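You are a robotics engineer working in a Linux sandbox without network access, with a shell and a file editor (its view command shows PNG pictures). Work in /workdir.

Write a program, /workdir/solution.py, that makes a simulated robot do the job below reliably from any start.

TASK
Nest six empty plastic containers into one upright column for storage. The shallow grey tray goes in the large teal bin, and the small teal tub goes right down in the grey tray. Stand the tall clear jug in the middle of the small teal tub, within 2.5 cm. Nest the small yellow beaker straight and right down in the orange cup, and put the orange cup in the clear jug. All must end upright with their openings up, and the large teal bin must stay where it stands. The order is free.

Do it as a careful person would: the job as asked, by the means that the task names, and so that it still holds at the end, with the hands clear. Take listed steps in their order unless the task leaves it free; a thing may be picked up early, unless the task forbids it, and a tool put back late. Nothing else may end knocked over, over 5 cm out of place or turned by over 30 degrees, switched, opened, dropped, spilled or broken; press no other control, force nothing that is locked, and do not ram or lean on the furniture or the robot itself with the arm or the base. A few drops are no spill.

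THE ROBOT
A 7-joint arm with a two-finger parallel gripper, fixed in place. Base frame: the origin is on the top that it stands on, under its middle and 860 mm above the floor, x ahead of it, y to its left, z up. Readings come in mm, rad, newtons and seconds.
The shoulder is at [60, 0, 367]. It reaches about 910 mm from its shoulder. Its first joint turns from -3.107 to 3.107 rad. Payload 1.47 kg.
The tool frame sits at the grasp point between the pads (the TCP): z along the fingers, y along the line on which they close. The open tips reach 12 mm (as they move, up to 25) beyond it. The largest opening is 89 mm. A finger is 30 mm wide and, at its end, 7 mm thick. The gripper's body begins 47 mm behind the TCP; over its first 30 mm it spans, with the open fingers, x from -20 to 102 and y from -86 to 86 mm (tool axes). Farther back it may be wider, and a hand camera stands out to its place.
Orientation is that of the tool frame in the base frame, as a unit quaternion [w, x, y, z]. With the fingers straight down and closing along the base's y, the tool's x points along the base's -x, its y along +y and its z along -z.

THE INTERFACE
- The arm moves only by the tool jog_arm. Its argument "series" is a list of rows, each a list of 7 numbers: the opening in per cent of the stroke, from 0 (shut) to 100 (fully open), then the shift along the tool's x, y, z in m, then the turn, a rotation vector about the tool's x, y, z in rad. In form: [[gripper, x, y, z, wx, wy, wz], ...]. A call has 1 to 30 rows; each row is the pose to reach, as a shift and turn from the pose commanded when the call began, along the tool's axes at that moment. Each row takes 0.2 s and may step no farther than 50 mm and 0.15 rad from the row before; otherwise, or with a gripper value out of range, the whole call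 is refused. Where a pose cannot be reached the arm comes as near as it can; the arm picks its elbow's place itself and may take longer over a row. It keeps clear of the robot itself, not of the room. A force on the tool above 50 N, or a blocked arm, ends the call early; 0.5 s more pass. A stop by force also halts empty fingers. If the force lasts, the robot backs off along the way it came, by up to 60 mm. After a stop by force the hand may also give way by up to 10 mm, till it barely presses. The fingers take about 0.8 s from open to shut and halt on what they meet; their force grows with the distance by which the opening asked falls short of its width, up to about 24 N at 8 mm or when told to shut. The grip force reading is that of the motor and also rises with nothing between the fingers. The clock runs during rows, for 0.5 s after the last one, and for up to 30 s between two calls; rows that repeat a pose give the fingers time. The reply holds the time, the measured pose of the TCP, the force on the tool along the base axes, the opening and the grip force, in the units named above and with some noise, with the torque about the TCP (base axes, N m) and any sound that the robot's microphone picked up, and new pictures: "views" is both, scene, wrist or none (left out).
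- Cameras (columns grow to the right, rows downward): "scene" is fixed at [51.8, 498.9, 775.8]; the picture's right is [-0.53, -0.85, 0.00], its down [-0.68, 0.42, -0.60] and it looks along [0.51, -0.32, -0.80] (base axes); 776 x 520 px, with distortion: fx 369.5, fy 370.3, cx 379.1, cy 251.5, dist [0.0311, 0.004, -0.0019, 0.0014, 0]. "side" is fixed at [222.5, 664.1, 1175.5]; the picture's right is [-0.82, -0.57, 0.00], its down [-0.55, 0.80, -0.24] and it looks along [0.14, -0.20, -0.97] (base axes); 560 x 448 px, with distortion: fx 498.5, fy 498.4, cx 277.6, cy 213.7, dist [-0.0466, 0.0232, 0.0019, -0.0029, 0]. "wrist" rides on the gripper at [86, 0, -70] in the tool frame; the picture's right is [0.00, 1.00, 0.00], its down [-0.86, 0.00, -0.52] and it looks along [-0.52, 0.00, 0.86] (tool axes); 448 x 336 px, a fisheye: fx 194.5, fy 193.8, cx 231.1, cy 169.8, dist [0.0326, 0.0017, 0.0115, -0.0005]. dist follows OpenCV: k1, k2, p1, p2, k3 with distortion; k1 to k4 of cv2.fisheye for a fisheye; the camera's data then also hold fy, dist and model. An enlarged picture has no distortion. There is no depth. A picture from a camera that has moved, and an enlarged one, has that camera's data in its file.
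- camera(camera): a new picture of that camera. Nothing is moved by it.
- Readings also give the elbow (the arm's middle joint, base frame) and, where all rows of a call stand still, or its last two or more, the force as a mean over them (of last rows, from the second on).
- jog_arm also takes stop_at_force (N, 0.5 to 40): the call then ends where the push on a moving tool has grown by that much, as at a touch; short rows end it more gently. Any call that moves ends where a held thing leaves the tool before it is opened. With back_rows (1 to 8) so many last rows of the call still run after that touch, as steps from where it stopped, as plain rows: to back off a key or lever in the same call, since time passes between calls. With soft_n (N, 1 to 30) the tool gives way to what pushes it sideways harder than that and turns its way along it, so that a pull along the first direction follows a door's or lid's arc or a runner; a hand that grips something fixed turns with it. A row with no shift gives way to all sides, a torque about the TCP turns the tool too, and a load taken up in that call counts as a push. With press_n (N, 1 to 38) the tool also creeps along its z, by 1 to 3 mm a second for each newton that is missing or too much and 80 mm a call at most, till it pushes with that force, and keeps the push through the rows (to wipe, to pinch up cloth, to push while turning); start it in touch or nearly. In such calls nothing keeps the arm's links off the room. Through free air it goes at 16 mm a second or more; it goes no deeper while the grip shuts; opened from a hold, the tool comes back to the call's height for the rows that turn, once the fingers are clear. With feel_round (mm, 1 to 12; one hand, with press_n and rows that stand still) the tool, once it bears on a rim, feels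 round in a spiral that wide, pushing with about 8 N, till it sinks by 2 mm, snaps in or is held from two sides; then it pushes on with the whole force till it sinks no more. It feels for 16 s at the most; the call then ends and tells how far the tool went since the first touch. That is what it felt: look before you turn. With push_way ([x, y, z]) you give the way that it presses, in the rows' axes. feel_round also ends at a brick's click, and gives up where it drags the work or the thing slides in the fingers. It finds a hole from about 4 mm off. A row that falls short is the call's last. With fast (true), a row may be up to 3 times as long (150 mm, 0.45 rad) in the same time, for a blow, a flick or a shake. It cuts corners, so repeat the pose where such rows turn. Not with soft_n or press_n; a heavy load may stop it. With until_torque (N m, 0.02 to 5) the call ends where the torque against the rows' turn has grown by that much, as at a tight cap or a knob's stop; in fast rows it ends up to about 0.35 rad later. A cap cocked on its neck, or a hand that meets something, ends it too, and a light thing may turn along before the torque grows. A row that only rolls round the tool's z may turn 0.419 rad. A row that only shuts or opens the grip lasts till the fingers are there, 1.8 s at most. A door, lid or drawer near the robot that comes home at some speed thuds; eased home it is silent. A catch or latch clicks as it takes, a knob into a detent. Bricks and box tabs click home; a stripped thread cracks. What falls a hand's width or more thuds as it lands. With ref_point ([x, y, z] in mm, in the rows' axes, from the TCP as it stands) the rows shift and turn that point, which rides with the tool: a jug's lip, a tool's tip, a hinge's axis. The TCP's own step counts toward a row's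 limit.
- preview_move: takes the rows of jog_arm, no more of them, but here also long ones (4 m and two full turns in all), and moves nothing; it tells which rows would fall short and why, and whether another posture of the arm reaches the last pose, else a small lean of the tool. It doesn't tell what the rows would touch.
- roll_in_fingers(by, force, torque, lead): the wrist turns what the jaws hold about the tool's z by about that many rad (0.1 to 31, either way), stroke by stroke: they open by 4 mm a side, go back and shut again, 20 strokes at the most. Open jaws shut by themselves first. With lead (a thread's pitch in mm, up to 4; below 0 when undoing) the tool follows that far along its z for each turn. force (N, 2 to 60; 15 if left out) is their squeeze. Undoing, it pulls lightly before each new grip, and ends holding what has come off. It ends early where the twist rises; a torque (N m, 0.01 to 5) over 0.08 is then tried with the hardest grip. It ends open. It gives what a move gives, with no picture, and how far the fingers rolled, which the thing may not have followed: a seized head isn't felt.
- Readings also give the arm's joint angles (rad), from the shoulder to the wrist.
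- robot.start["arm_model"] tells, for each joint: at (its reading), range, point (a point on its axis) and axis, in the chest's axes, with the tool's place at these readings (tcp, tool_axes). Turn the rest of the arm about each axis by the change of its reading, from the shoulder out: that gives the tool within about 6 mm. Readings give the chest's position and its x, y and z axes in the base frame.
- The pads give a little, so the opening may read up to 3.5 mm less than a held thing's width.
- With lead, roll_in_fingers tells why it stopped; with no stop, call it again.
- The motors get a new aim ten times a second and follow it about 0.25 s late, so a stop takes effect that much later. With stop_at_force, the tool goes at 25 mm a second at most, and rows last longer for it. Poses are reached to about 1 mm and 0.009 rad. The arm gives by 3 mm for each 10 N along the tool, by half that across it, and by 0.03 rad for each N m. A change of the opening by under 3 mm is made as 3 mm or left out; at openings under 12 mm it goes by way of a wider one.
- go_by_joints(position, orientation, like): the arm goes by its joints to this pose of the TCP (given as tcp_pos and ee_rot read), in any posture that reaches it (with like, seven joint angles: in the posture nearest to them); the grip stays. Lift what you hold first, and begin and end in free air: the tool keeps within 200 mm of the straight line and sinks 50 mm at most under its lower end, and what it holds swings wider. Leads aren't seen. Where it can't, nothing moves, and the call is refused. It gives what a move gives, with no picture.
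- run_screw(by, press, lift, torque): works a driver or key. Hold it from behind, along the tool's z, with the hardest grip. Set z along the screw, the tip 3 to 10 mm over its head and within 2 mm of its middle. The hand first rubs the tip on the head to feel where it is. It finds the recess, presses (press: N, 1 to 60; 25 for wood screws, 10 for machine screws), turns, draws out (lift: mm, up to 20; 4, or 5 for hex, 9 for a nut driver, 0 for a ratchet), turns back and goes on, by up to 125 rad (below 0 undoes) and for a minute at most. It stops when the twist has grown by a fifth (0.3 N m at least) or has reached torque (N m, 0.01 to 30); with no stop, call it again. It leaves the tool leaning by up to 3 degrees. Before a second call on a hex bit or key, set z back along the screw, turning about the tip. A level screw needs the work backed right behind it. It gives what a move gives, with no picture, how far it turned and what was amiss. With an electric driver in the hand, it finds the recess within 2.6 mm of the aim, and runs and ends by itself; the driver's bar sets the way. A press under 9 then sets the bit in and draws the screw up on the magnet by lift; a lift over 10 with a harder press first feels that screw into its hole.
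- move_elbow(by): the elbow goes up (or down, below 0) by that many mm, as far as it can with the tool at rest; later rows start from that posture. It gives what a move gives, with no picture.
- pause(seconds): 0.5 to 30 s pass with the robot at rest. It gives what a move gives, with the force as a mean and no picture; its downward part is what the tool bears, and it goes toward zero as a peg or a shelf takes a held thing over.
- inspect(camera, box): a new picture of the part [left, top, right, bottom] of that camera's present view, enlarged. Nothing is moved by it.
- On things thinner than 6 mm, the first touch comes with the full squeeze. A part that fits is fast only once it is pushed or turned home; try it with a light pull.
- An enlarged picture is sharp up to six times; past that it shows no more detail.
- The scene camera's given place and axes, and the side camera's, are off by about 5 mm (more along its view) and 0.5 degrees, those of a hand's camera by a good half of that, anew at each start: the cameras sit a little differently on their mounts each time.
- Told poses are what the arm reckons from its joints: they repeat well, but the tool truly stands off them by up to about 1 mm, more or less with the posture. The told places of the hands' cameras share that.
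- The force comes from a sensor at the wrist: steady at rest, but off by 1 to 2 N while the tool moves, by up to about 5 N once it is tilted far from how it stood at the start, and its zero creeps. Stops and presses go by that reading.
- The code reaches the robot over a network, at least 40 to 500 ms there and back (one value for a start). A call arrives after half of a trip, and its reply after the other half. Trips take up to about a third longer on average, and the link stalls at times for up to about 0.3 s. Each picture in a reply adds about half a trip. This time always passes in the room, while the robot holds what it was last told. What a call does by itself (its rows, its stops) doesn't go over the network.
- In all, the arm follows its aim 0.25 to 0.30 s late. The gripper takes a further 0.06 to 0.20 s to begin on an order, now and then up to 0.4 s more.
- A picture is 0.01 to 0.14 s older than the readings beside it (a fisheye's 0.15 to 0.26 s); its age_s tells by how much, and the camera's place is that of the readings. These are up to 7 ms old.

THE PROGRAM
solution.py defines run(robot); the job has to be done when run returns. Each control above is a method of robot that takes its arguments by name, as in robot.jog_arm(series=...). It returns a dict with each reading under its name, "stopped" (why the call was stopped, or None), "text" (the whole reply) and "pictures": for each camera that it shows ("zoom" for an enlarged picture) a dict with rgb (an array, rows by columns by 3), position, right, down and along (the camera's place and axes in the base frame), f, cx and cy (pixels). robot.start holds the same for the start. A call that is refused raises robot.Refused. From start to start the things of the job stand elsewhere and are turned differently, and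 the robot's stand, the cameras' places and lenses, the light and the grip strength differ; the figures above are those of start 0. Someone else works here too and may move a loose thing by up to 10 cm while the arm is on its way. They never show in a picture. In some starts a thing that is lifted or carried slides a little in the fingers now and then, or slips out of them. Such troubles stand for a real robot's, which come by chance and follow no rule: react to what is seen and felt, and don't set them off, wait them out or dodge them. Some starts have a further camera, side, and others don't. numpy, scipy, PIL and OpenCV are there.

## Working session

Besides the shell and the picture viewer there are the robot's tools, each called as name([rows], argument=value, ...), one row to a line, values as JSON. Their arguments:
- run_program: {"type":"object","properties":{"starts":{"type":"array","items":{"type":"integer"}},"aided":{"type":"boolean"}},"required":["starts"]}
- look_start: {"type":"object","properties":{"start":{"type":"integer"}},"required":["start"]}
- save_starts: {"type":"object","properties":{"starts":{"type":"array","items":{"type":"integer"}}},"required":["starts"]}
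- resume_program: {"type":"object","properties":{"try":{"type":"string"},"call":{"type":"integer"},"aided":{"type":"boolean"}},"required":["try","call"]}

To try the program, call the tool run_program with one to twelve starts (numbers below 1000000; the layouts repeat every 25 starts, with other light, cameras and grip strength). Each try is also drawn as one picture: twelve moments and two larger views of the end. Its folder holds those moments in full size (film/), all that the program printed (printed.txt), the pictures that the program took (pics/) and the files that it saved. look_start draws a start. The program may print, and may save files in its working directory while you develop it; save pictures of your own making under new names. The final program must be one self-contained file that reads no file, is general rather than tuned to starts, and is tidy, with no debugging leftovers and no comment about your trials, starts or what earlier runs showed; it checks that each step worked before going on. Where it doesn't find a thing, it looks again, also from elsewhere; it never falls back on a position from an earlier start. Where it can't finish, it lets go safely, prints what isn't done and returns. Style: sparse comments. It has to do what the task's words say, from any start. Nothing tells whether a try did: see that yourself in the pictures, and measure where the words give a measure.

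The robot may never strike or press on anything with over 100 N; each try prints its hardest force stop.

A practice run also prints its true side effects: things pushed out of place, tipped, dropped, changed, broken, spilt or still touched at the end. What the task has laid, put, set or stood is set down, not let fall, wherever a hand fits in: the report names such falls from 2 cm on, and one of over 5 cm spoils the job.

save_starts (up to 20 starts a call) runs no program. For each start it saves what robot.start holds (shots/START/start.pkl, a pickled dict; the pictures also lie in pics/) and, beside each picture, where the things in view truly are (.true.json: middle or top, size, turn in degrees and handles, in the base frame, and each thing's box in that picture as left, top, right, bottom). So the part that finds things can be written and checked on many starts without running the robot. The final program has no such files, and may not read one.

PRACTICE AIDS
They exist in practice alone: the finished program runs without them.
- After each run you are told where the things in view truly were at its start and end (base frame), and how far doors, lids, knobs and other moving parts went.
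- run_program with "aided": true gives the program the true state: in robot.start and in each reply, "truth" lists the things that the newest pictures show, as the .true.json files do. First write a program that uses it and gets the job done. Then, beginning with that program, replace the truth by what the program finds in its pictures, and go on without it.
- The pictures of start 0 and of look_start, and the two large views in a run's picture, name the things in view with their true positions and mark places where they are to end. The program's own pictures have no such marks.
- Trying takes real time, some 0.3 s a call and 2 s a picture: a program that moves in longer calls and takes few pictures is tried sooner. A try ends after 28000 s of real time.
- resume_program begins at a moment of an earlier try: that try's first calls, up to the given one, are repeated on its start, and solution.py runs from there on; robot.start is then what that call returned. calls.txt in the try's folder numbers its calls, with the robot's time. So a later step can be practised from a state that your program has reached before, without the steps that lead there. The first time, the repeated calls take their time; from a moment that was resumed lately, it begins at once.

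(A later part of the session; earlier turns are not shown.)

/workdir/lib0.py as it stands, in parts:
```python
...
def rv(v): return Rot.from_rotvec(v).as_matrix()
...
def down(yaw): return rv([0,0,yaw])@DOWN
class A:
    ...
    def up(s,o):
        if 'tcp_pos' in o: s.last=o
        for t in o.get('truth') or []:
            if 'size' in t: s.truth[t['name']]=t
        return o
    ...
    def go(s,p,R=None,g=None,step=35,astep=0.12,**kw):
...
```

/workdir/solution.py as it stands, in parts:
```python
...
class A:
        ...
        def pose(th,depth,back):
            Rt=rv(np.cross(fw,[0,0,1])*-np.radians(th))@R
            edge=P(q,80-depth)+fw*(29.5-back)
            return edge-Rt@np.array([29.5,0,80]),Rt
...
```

View /workdir/v/a.png

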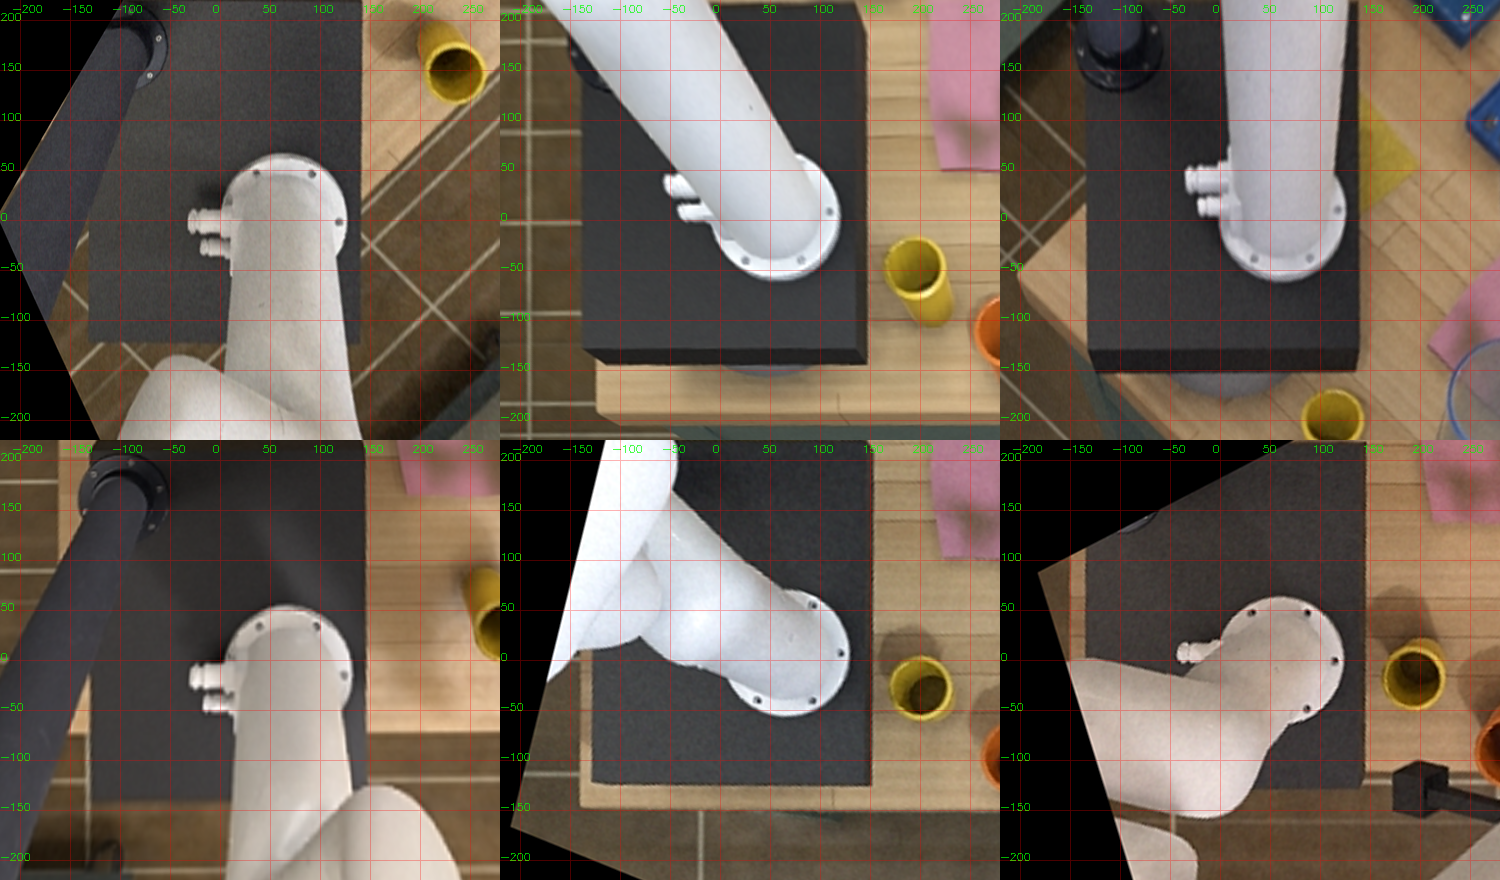

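```bash
cd /workdir
cat > ex4.py <<'E'
def run(robot):
    a=A(robot); T=dict(a.truth)
    def C(n): return np.array(a.truth[n]['centre'][:2])
    def P(xy,z): return np.array([xy[0],xy[1],z])
    def see(*ns):
        o=a.up(robot.camera(camera='scene'))
        for n in ns: t=a.truth[n]; print('   truth',n,t['centre'],t['yaw'],t['tilt'],t['foot_top_z'])
    def J(m): print(m,a.last['tcp_pos'],a.last['joint angles'],a.last['elbow'],a.last['stopped'])
    def pv(m,ps):
        rows=[]
        for p,R in ps:
            rows.append([100.]+[float(x) for x in a.R.T@(p-a.p)/1000]+[float(x) for x in Rot.from_matrix(a.R.T@R).as_rotvec()])
        o=robot.preview_move(series=rows); print(m,'|',o['text'][:400],{k:v for k,v in o.items() if k not in('text','pictures')})
    B,U,Jg='small beaker','measuring cup','litre jug'
    J('start'); sg=np.sign(a.last['joint angles'][6])
    a.go([400,0,330],down(np.radians(85*sg))); J('a'); a.go([400,0,330],down(np.radians(180))); J('b')
    c=C(B)
    for al in (0,10,20,30):
        R=rv([0,np.radians(al),0])@down(np.pi)
        pv('al%d'%al,[(P(c,200),R),(P(c,140),R),(P(c,80),R)])
    R=down(np.pi)
    for r in (700,740,760,780):
        pv('far%d'%r,[(np.array([r+60,0,150]),R),(np.array([r+60,0,35]),R)])
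    a.go(P(c+[80,0],230),R); J('c'); a.go(P(c,230),R,g=80); J('d'); a.go(P(c,130),R,step=15); J('e')
    a.go(P(c,100),R,step=8,stop_at_force=5); J('f'); see(B)
    a.go(P(c,80),R,step=8,stop_at_force=5); J('f'); see(B)
    a.go(P(c,230),R); J('g'); a.go([400,0,330],R); J('h')
E
cat lib0.py ex4.py > solution.py
```

```text
(no output)
```

run_program(starts=[6], aided=true)

```text
start 6: the program ran to its end; ended at 16 s after 19 calls; force stops 0; side effects: none; picture: runs/006_start6/film.png
truly, at the start (base frame, mm): lotion tray middle [907.0, -74.0, 20.0], turned 81.0 degrees; room caddy middle [764.0, 193.0, 30.0], turned 7.0 degrees; capsule tub middle [591.0, -75.0, 30.0], turned -73.0 degrees; litre jug middle [374.0, 28.0, 75.0], turned 98.0 degrees; small beaker middle [187.0, -28.0, 35.0], turned -16.0 degrees; measuring cup middle [289.0, -100.0, 40.0], turned -178.0 degrees; face cloth middle [288.0, 227.0, 3.0], its own corners [[381.0, 337.0, 3.0], [184.0, 322.0, 3.0], [198.0, 124.0, 3.0], [395.0, 139.0, 3.0]], 100% lying open; open wax tin middle [480.0, 230.0, 7.0], turned 180.0 degrees
truly, at the end (base frame, mm): lotion tray middle [907.0, -74.0, 20.0], turned 81.0 degrees; room caddy middle [764.0, 193.0, 30.0], turned 7.0 degrees; capsule tub middle [591.0, -75.0, 30.0], turned -73.0 degrees; litre jug middle [374.0, 28.0, 75.0], turned 98.0 degrees; small beaker middle [187.0, -28.0, 35.0], turned -16.0 degrees; measuring cup middle [289.0, -100.0, 40.0], turned -178.0 degrees; open wax tin middle [480.0, 230.0, 7.0], turned 180.0 degrees; face cloth middle [288.0, 227.0, 3.0], its own corners [[381.0, 337.0, 3.0], [184.0, 322.0, 3.0], [198.0, 124.0, 3.0], [395.0, 139.0, 3.0]], 100% lying open
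322.0, 3.0], [198.0, 124.0, 3.0], [395.0, 139.0, 3.0]], 'lies_open': 1.0}]}
far780 | would fall short: row 1, 2 (row 1: the arm is stretched; short by 62.0 mm and 0.0 rad; no clear posture reaches the last pose from here) {'stopped': None, 'would fall short': 'row 1, 2 (row 1: the arm is stretched; short by 62.0 mm and 0.0 rad; no clear posture reaches the last pose from here)', 'truth': [{'name': 'lotion tray', 'centre': [907.0, -74.0, 20.0], 'size': [190.0, 150.0, 40.0], 'yaw': 81.0, 'tilt': 0, 'foot_top_z': [0.0, 40.0]}, {'name': 'room caddy', 'centre': [764.0, 193.0, 30.0], 'size': [300.0, 200.0, 60.0], 'yaw': 7.0, 'tilt': 0, 'foot_top_z': [0.0, 60.0]}, {'name': 'capsule tub', 'centre': [591.0, -75.0, 30.0], 'size': [170.0, 130.0, 60.0], 'yaw': -73.0, 'tilt': 0, 'foot_top_z': [0.0, 60.0]}, {'name': 'litre jug', 'centre': [374.0, 28.0, 75.0], 'size': [110.0, 105.0, 150.0], 'yaw': 98.0, 'tilt': 0, 'foot_top_z': [0.0, 150.0]}, {'name': 'small beaker', 'centre': [187.0, -28.0, 35.0], 'size': [60.0, 57.0, 70.0], 'yaw': -16.0, 'tilt': 0, 'foot_top_z': [0.0, 70.0]}, {'name': 'measuring cup', 'centre': [289.0, -100.0, 40.0], 'size': [70.0, 67.0, 80.0], 'yaw': -178.0, 'tilt': 0, 'foot_top_z': [0.0, 80.0]}, {'name': 'open wax tin', 'centre': [480.0, 230.0, 7.0], 'size': [72.0, 72.0, 14.0], 'yaw': 180.0, 'tilt': 0, 'foot_top_z': [0.0, 14.0]}, {'name': 'face cloth', 'centre': [288.0, 227.0, 3.0], 'corners': [[198.0, 124.0, 3.0], [395.0, 139.0, 3.0], [381.0, 337.0, 3.0], [184.0, 322.0, 3.0]], 'top_z': 4.0, 'own_corners': [[381.0, 337.0, 3.0], [184.0, 322.0, 3.0], [198.0, 124.0, 3.0], [395.0, 139.0, 3.0]], 'lies_open': 1.0}]}
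c [267.5, -28.1, 229.9] [-0.08, -0.922, -0.061, 3.032, -0.061, 1.026, -0.089] [-140.8, 12.9, 586.1] None
d [186.7, -27.9, 230.2] [0.272, -1.689, -0.546, 3.163, -0.538, 1.67, 0.29] [-218.1, -106.0, 377.1] None
e [188.1, -28.4, 209.0] [0.599, -2.018, -0.927, 3.161, -0.913, 2.007, 0.625] [-145.9, -191.0, 268.9] None
f [188.1, -28.1, 206.6] [0.611, -2.018, -0.949, 3.159, -0.93, 2.016, 0.637] [-143.0, -194.0, 268.1] None
   truth small beaker [187.0, -28.0, 35.0] -16.0 0 [0.0, 70.0]
f [189.0, -28.2, 203.9] [0.602, -2.014, -0.97, 3.164, -0.949, 2.009, 0.632] [-144.1, -192.9, 267.9] None
   truth small beaker [187.0, -28.0, 35.0] -16.0 0 [0.0, 70.0]
g [188.0, -28.3, 226.9] [0.66, -1.955, -0.806, 3.115, -0.81, 1.974, 0.637] [-142.1, -204.8, 291.0] None
h [400.1, 0.9, 329.4] [1.412, -1.107, -1.009, 2.375, -0.855, 1.581, 0.78] [64.0, -253.1, 523.0] None
```

```bash
cd /workdir; cut -c1-420 $(ls -d runs/* | tail -1)/printed.txt | head -14
```

```text
start [360.7, 239.5, 432.7] [0.785, -0.319, -0.094, 2.061, -0.03, 1.401, -2.442] [32.9, -34.0, 662.0] None
a [399.8, -0.1, 330.0] [0.293, -0.459, -0.262, 2.456, -0.122, 1.138, -1.55] [-17.2, -36.9, 652.0] None
b [400.1, 0.3, 329.6] [-0.01, -0.445, 0.012, 2.463, 0.002, 1.122, 0.0] [-19.1, 0.9, 654.0] None
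al0 | would fall short: row 1, 2, 3 (row 1: joint 2, 4 at its end (1 is at the shoulder); short by 7.0 mm and 0.0 rad; no clear posture reaches the last pose from here; it does with the tool turned by [0.262, 0.0, 0.0] rad about the base axes) {'stopped': None, 'would fall short': 'row 1, 2, 3 (row 1: joint 2, 4 at its end (1 is at the shoulder); short by 7.0 mm and 0.0 rad; no clear posture reaches the last pose fro
al10 | would fall short: row 3 (row 3: the arm would meet the robot's body; short by 57.0 mm and 0.0 rad; another posture of the arm reaches the last pose) {'stopped': None, 'would fall short': "row 3 (row 3: the arm would meet the robot's body; short by 57.0 mm and 0.0 rad; another posture of the arm reaches the last pose)", 'truth': [{'name': 'lotion tray', 'centre': [907.0, -74.0, 20.0], 'size': [190.0, 150.0, 40.
al20 | every row is in reach {'stopped': None, 'every row is in reach': '', 'truth': [{'name': 'lotion tray', 'centre': [907.0, -74.0, 20.0], 'size': [190.0, 150.0, 40.0], 'yaw': 81.0, 'tilt': 0, 'foot_top_z': [0.0, 40.0]}, {'name': 'room caddy', 'centre': [764.0, 193.0, 30.0], 'size': [300.0, 200.0, 60.0], 'yaw': 7.0, 'tilt': 0, 'foot_top_z': [0.0, 60.0]}, {'name': 'capsule tub', 'centre': [591.0, -75.0, 30.0], 'siz
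al30 | every row is in reach {'stopped': None, 'every row is in reach': '', 'truth': [{'name': 'lotion tray', 'centre': [907.0, -74.0, 20.0], 'size': [190.0, 150.0, 40.0], 'yaw': 81.0, 'tilt': 0, 'foot_top_z': [0.0, 40.0]}, {'name': 'room caddy', 'centre': [764.0, 193.0, 30.0], 'size': [300.0, 200.0, 60.0], 'yaw': 7.0, 'tilt': 0, 'foot_top_z': [0.0, 60.0]}, {'name': 'capsule tub', 'centre': [591.0, -75.0, 30.0], 'siz
far700 | every row is in reach {'stopped': None, 'every row is in reach': '', 'truth': [{'name': 'lotion tray', 'centre': [907.0, -74.0, 20.0], 'size': [190.0, 150.0, 40.0], 'yaw': 81.0, 'tilt': 0, 'foot_top_z': [0.0, 40.0]}, {'name': 'room caddy', 'centre': [764.0, 193.0, 30.0], 'size': [300.0, 200.0, 60.0], 'yaw': 7.0, 'tilt': 0, 'foot_top_z': [0.0, 60.0]}, {'name': 'capsule tub', 'centre': [591.0, -75.0, 30.0], 's
far740 | would fall short: row 1, 2 (row 1: the arm is stretched; short by 18.0 mm and 0.0 rad; no clear posture reaches the last pose from here; it does with the tool turned by [0.0, -0.524, 0.0] rad about the base axes) {'stopped': None, 'would fall short': 'row 1, 2 (row 1: the arm is stretched; short by 18.0 mm and 0.0 rad; no clear posture reaches the last pose from here; it does with the tool turned by [0.0, -0
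far760 | would fall short: row 1, 2 (row 1: the arm is stretched; short by 40.0 mm and 0.0 rad; no clear posture reaches the last pose from here; it does with the tool turned by [0.0, -0.524, 0.0] rad about the base axes) {'stopped': None, 'would fall short': 'row 1, 2 (row 1: the arm is stretched; short by 40.0 mm and 0.0 rad; no clear posture reaches the last pose from here; it does with the tool turned by [0.0, -0
far780 | would fall short: row 1, 2 (row 1: the arm is stretched; short by 62.0 mm and 0.0 rad; no clear posture reaches the last pose from here) {'stopped': None, 'would fall short': 'row 1, 2 (row 1: the arm is stretched; short by 62.0 mm and 0.0 rad; no clear posture reaches the last pose from here)', 'truth': [{'name': 'lotion tray', 'centre': [907.0, -74.0, 20.0], 'size': [190.0, 150.0, 40.0], 'yaw': 81.0, 'tilt
c [267.5, -28.1, 229.9] [-0.08, -0.922, -0.061, 3.032, -0.061, 1.026, -0.089] [-140.8, 12.9, 586.1] None
d [186.7, -27.9, 230.2] [0.272, -1.689, -0.546, 3.163, -0.538, 1.67, 0.29] [-218.1, -106.0, 377.1] None
e [188.1, -28.4, 209.0] [0.599, -2.018, -0.927, 3.161, -0.913, 2.007, 0.625] [-145.9, -191.0, 268.9] None
```

```bash
cd /workdir; mkdir -p src
cat > src/a_geom.py <<'E'
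"""Nest six containers: beaker in cup, cup in jug, tray in bin, tub in tray, jug in tub.

Lengths are in mm and poses are 4x4 matrices in the base frame. A container's
frame sits at the middle of its underside, with z towards its opening.
"""
from functools import lru_cache
from itertools import product

import cv2
import numpy as np
from scipy.spatial.transform import Rotation

DEG = np.pi / 180
WALL = 3.0
TAPER = 3 * DEG
STROKE = 89.0
SHOULDER = np.array([60.0, 0.0, 367.0])
WRIST_RANGE = (152.0, 632.0)
MAX_ROLL = 140 * DEG
PLATE = (np.array([-137.0, -130.0, 0.0]), np.array([142.0, 217.0, 100.0]))
FINGERS_DOWN = np.diag([1.0, -1.0, -1.0, 1.0])


class Trouble(Exception):
    """A step did not go as planned and has to be tried afresh."""


# ---------------------------------------------------------------- poses

def shift(x=0.0, y=0.0, z=0.0):
    T = np.eye(4)
    T[:3, 3] = x, y, z
    return T


def turn(x=0.0, y=0.0, z=0.0):
    T = np.eye(4)
    T[:3, :3] = cv2.Rodrigues(np.array([x, y, z], float))[0]
    return T


def inv(T):
    return np.linalg.inv(T)


def apply(T, points):
    return points @ T[:3, :3].T + T[:3, 3]


def rotvec(T):
    return Rotation.from_matrix(T[:3, :3]).as_rotvec()


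def wrap(angle):
    return (angle + np.pi) % (2 * np.pi) - np.pi


def unit(v):
    return v / (np.linalg.norm(v, axis=-1, keepdims=True) + 1e-12)


def apart(A, B):
    """Distance and angle between two poses."""
    return np.linalg.norm(A[:3, 3] - B[:3, 3]), np.linalg.norm(rotvec(inv(A) @ B))


def slant(T):
    return np.arccos(np.clip(T[2, 2], -1, 1))


def heading(T):
    """The turn about the vertical that is left when the slant is taken out."""
    return np.arctan2(T[1, 0] - T[0, 1], T[0, 0] + T[1, 1])


def polar(T):
    x, y = T[:2, 3] - SHOULDER[:2]
    return np.hypot(x, y), np.arctan2(y, x)


def roll(tool):
    """How far the hand's camera is turned from pointing away from the base."""
    return wrap(heading(tool @ FINGERS_DOWN) - polar(tool)[1])


def wrist_distance(tool):
    axis = tool[:3, 2]
    d = tool[:3, 3] - 247 * axis - SHOULDER
    along = d @ axis
    return np.hypot(along, np.linalg.norm(d - along * axis) - 76)


def reachable(tool):
    return WRIST_RANGE[0] <= wrist_distance(tool) <= WRIST_RANGE[1] and abs(roll(tool)) <= MAX_ROLL


# ---------------------------------------------------------------- shapes

class Shape:
    """An open container: a rounded box, or a tapered round one if it has no width."""

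    def __init__(self, colour, length, width, height):
        self.colour, self.height = colour, height
        self.round = width is None
        self.half = np.array([length, width or length]) / 2
        self.corner = length / 2 if self.round else 7.0
        self.taper = np.tan(TAPER) if self.round else 0.0
        self.wall = WALL + 0.05 * self.corner if self.round else WALL
        self.span = self.corner if self.round else np.linalg.norm(self.half)
        self.surface = np.vstack([self.ring(z, self.taper * (z - height), 12)[0]
                                  for z in np.linspace(0, height, 2 + height // 30)])

    def ring(self, z, grow=0.0, spacing=4.0):
        """Points round the outline at height z, and their outward normals."""
        if self.round:
            a = np.linspace(0, 2 * np.pi, int(2 * np.pi * self.corner / spacing), endpoint=False)
            normals = np.stack([np.cos(a), np.sin(a), 0 * a], 1)
            return normals * (self.corner + grow) + [0, 0, z], normals
        points, normals = [], []
        for k in range(4):
            out, along = turn(z=k * np.pi / 2)[:3, :2].T
            reach = self.half[1 - k % 2] - self.corner + min(grow, 0)
            for s in np.linspace(-reach, reach, int(2 * reach / spacing) + 1):
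                points.append(out * (self.half[k % 2] + grow) + along * s + [0, 0, z])
                normals.append(out)
        return np.array(points), np.array(normals)

    def outside(self, points):
        """Level distance of points from the outer wall; negative within it."""
        q = np.abs(points[..., :2]) - (self.half - self.corner)
        d = np.linalg.norm(np.maximum(q, 0), axis=-1) + np.minimum(q.max(-1), 0) - self.corner
        return d + self.taper * (self.height - np.clip(points[..., 2], 0, self.height))

    def distance(self, points):
        d, z = self.outside(points), points[..., 2]

        def slab(side, top):
            up = np.abs(z - top / 2) - top / 2
            return np.hypot(np.maximum(side, 0), np.maximum(up, 0)) + np.minimum(np.maximum(side, up), 0)

        return np.minimum(slab(np.abs(d + self.wall / 2) - self.wall / 2, self.height), slab(d, WALL))


SHAPES = {
    "bin": Shape("teal", 300, 200, 60),
    "tray": Shape("grey", 190, 150, 40),
    "tub": Shape("teal", 170, 130, 60),
    "jug": Shape("blue", 110, None, 150),
    "cup": Shape("orange", 70, None, 80),
    "beaker": Shape("yellow", 60, None, 70),
}
STEPS = [("beaker", "cup"), ("cup", "jug"), ("tray", "bin"), ("tub", "tray"), ("jug", "tub")]


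def linkage(opening):
    """Angle of a knuckle, and y and z of the joint that carries its finger."""
    angle = np.arcsin((opening / 2 - 9) / 55)
    return angle, 35 + 55 * np.sin(angle), 55 * np.cos(angle) - 90.9


def tip(opening):
    return linkage(opening)[2] + 60.5


@lru_cache(maxsize=None)
def hand_points(opening):
    """Points on the surface of the hand, in the tool frame."""
    def line(a, b, spacing):
        return np.linspace(a, b, int(np.linalg.norm(np.subtract(a, b)) / spacing) + 2)

    angle, y, z = linkage(opening)
    bend = [(35 + 55.5 * np.sin(angle + a), 55.5 * np.cos(angle + a) - 90.9) for a in (0.42, 0.52)]
    profiles = [((-15, 0, 15), [(y - 26, z + 20), (y - 26, z + 60.5), (y - 19.7, z + 60.5), (y - 19.7, z + 20)]),
                ((-8, 8), [(y - 13.5, z + 50), (y - 13.5, z + 20), (y - 10, z + 18.5), (y + 4, z + 4),
                           *bend, (45, -90)])]
    half = [(x, *p) for xs, corners in profiles for x in xs
            for a, b in zip(corners, corners[1:]) for p in line(a, b, 5)]
    for depth, dx, dy in ((-47, 17, 42), (-55, 20, 49), (-80, 25, 50), (-110, 31, 48), (-150, 38, 38),
                          (-200, 42, 42), (-250, 45, 45)):
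        corners = [(-dx, 0), (-dx, dy - 6), (6 - dx, dy), (dx - 6, dy), (dx, dy - 6), (dx, 0)]
        half += [(*p, depth) for a, b in zip(corners, corners[1:]) for p in line(a, b, 15)]
    brackets = [((-52, -80), (-52, -125)), ((-30, -80), (-52, -80)), ((70, -78), (100, -60)),
                ((100, -60), (116, -88)), ((70, -78), (85, -104)), ((85, -95), (35, -130))]
    half += [(p[0], w, p[1]) for a, b in brackets for p in line(a, b, 10) for w in (5, 16)]
    half = np.array(half)
    return np.vstack([half, half * [1, -1, 1]])


def clearance(points, poses):
    """Least distance from the points to the containers and the robot's stand."""
    low, high = PLATE
    beyond = np.maximum(low - points, points - high)
    least = (np.linalg.norm(np.maximum(beyond, 0), axis=1) + np.minimum(beyond.max(1), 0)).min()
    least = min(least, np.hypot(*(points[:, :2] - SHOULDER[:2]).T).min() - 60)
    for name, T in poses.items():
        shape = SHAPES[name]
        local = (points - T[:3, 3]) @ T[:3, :3]
        local = local[(local[:, 2] < shape.height + 60) & (np.abs(local[:, :2]).max(1) < shape.half[0] + 60)]
        if len(local):
            least = min(least, shape.distance(local).min())
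    return min(least, 60.0)


def hand_clearance(tool, opening, poses):
    """Clearance of the hand on its way straight down to this pose."""
    points = apply(tool, hand_points(round(opening)))
    return min(points[:, 2].min(), clearance(np.vstack([points + [0, 0, h] for h in (0, 12, 30)]), poses))

E
python3 - <<'E'
import sys; sys.path.insert(0,'/workdir/src')
from a_geom import *
# check against touch data: hand centred in jug
for w,z in ((0,114.5),(22,116),(33,117.4),(44,120.5),(67,128.1)):
    zz=150
    while clearance(apply(shift(400,0,zz)@FINGERS_DOWN,hand_points(w)),{'jug':shift(400,0,0)})>0 and zz>100: zz-=0.25
    print(w,z,zz)
print(len(hand_points(20)))
# cup in jug optimisation
J={'jug':shift(400,0,0)}
for e,w,rad in ((6,8,31),(14,12,28.5),(18,12,28.5),(24,12,28.5)):
  for rel in (6,):
    # tool in cup frame: pinch on -y side of the cup
    G=shift(0,-rad,80)@turn(x=TAPER)@FINGERS_DOWN@shift(z=e-tip(w))
    for m in (0.5,1.5):
      out=[]
      for phi in (3,7,10,13,16,19):
        best=None
        for u in np.arange(-18,8,1.):
            for z in np.arange(90,38,-1.):
                C=shift(400,u,z)@turn(x=-phi*DEG)@shift(z=-40)
                c=min(clearance(apply(C,SHAPES['cup'].surface),J),clearance(apply(C@G,hand_points(w+rel)),J))
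                if c<m: break
                if best is None or z<best[0]: best=(z,u)
        out.append((phi,None if best is None else (int(best[0]-43),int(best[1]))))
      print('e',e,'margin',m,out)
E
```

```text
0 114.5 112.75
22 116 112.5
33 117.4 115.25
44 120.5 119.25
67 128.1 126.75
654
e 6 margin 0.5 [(3, (25, 7)), (7, (18, 4)), (10, (11, 4)), (13, (9, -3)), (16, (17, -1)), (19, (27, -1))]
e 6 margin 1.5 [(3, (28, 7)), (7, (19, 5)), (10, (13, 3)), (13, (13, -2)), (16, (18, 0)), (19, (46, -1))]
e 14 margin 0.5 [(3, (33, 7)), (7, (26, 4)), (10, (20, 2)), (13, (21, -3)), (16, (25, -2)), (19, (29, -1))]
e 14 margin 1.5 [(3, (36, 7)), (7, (27, 5)), (10, (21, 3)), (13, (22, -2)), (16, (26, -1)), (19, (46, -1))]
e 18 margin 0.5 [(3, (37, 7)), (7, (29, 7)), (10, (24, 3)), (13, (25, -3)), (16, (29, -2)), (19, (32, -1))]
e 18 margin 1.5 [(3, (40, 7)), (7, (31, 5)), (10, (27, 3)), (13, (26, -2)), (16, (30, -1)), (19, (46, -1))]
e 24 margin 0.5 [(3, (43, 7)), (7, (33, 7)), (10, (30, 4)), (13, (31, -3)), (16, (34, -2)), (19, (38, -1))]
e 24 margin 1.5 [(3, (46, 7)), (7, (37, 6)), (10, (32, 4)), (13, (32, -2)), (16, (36, -1)), (19, (46, -1))]
```

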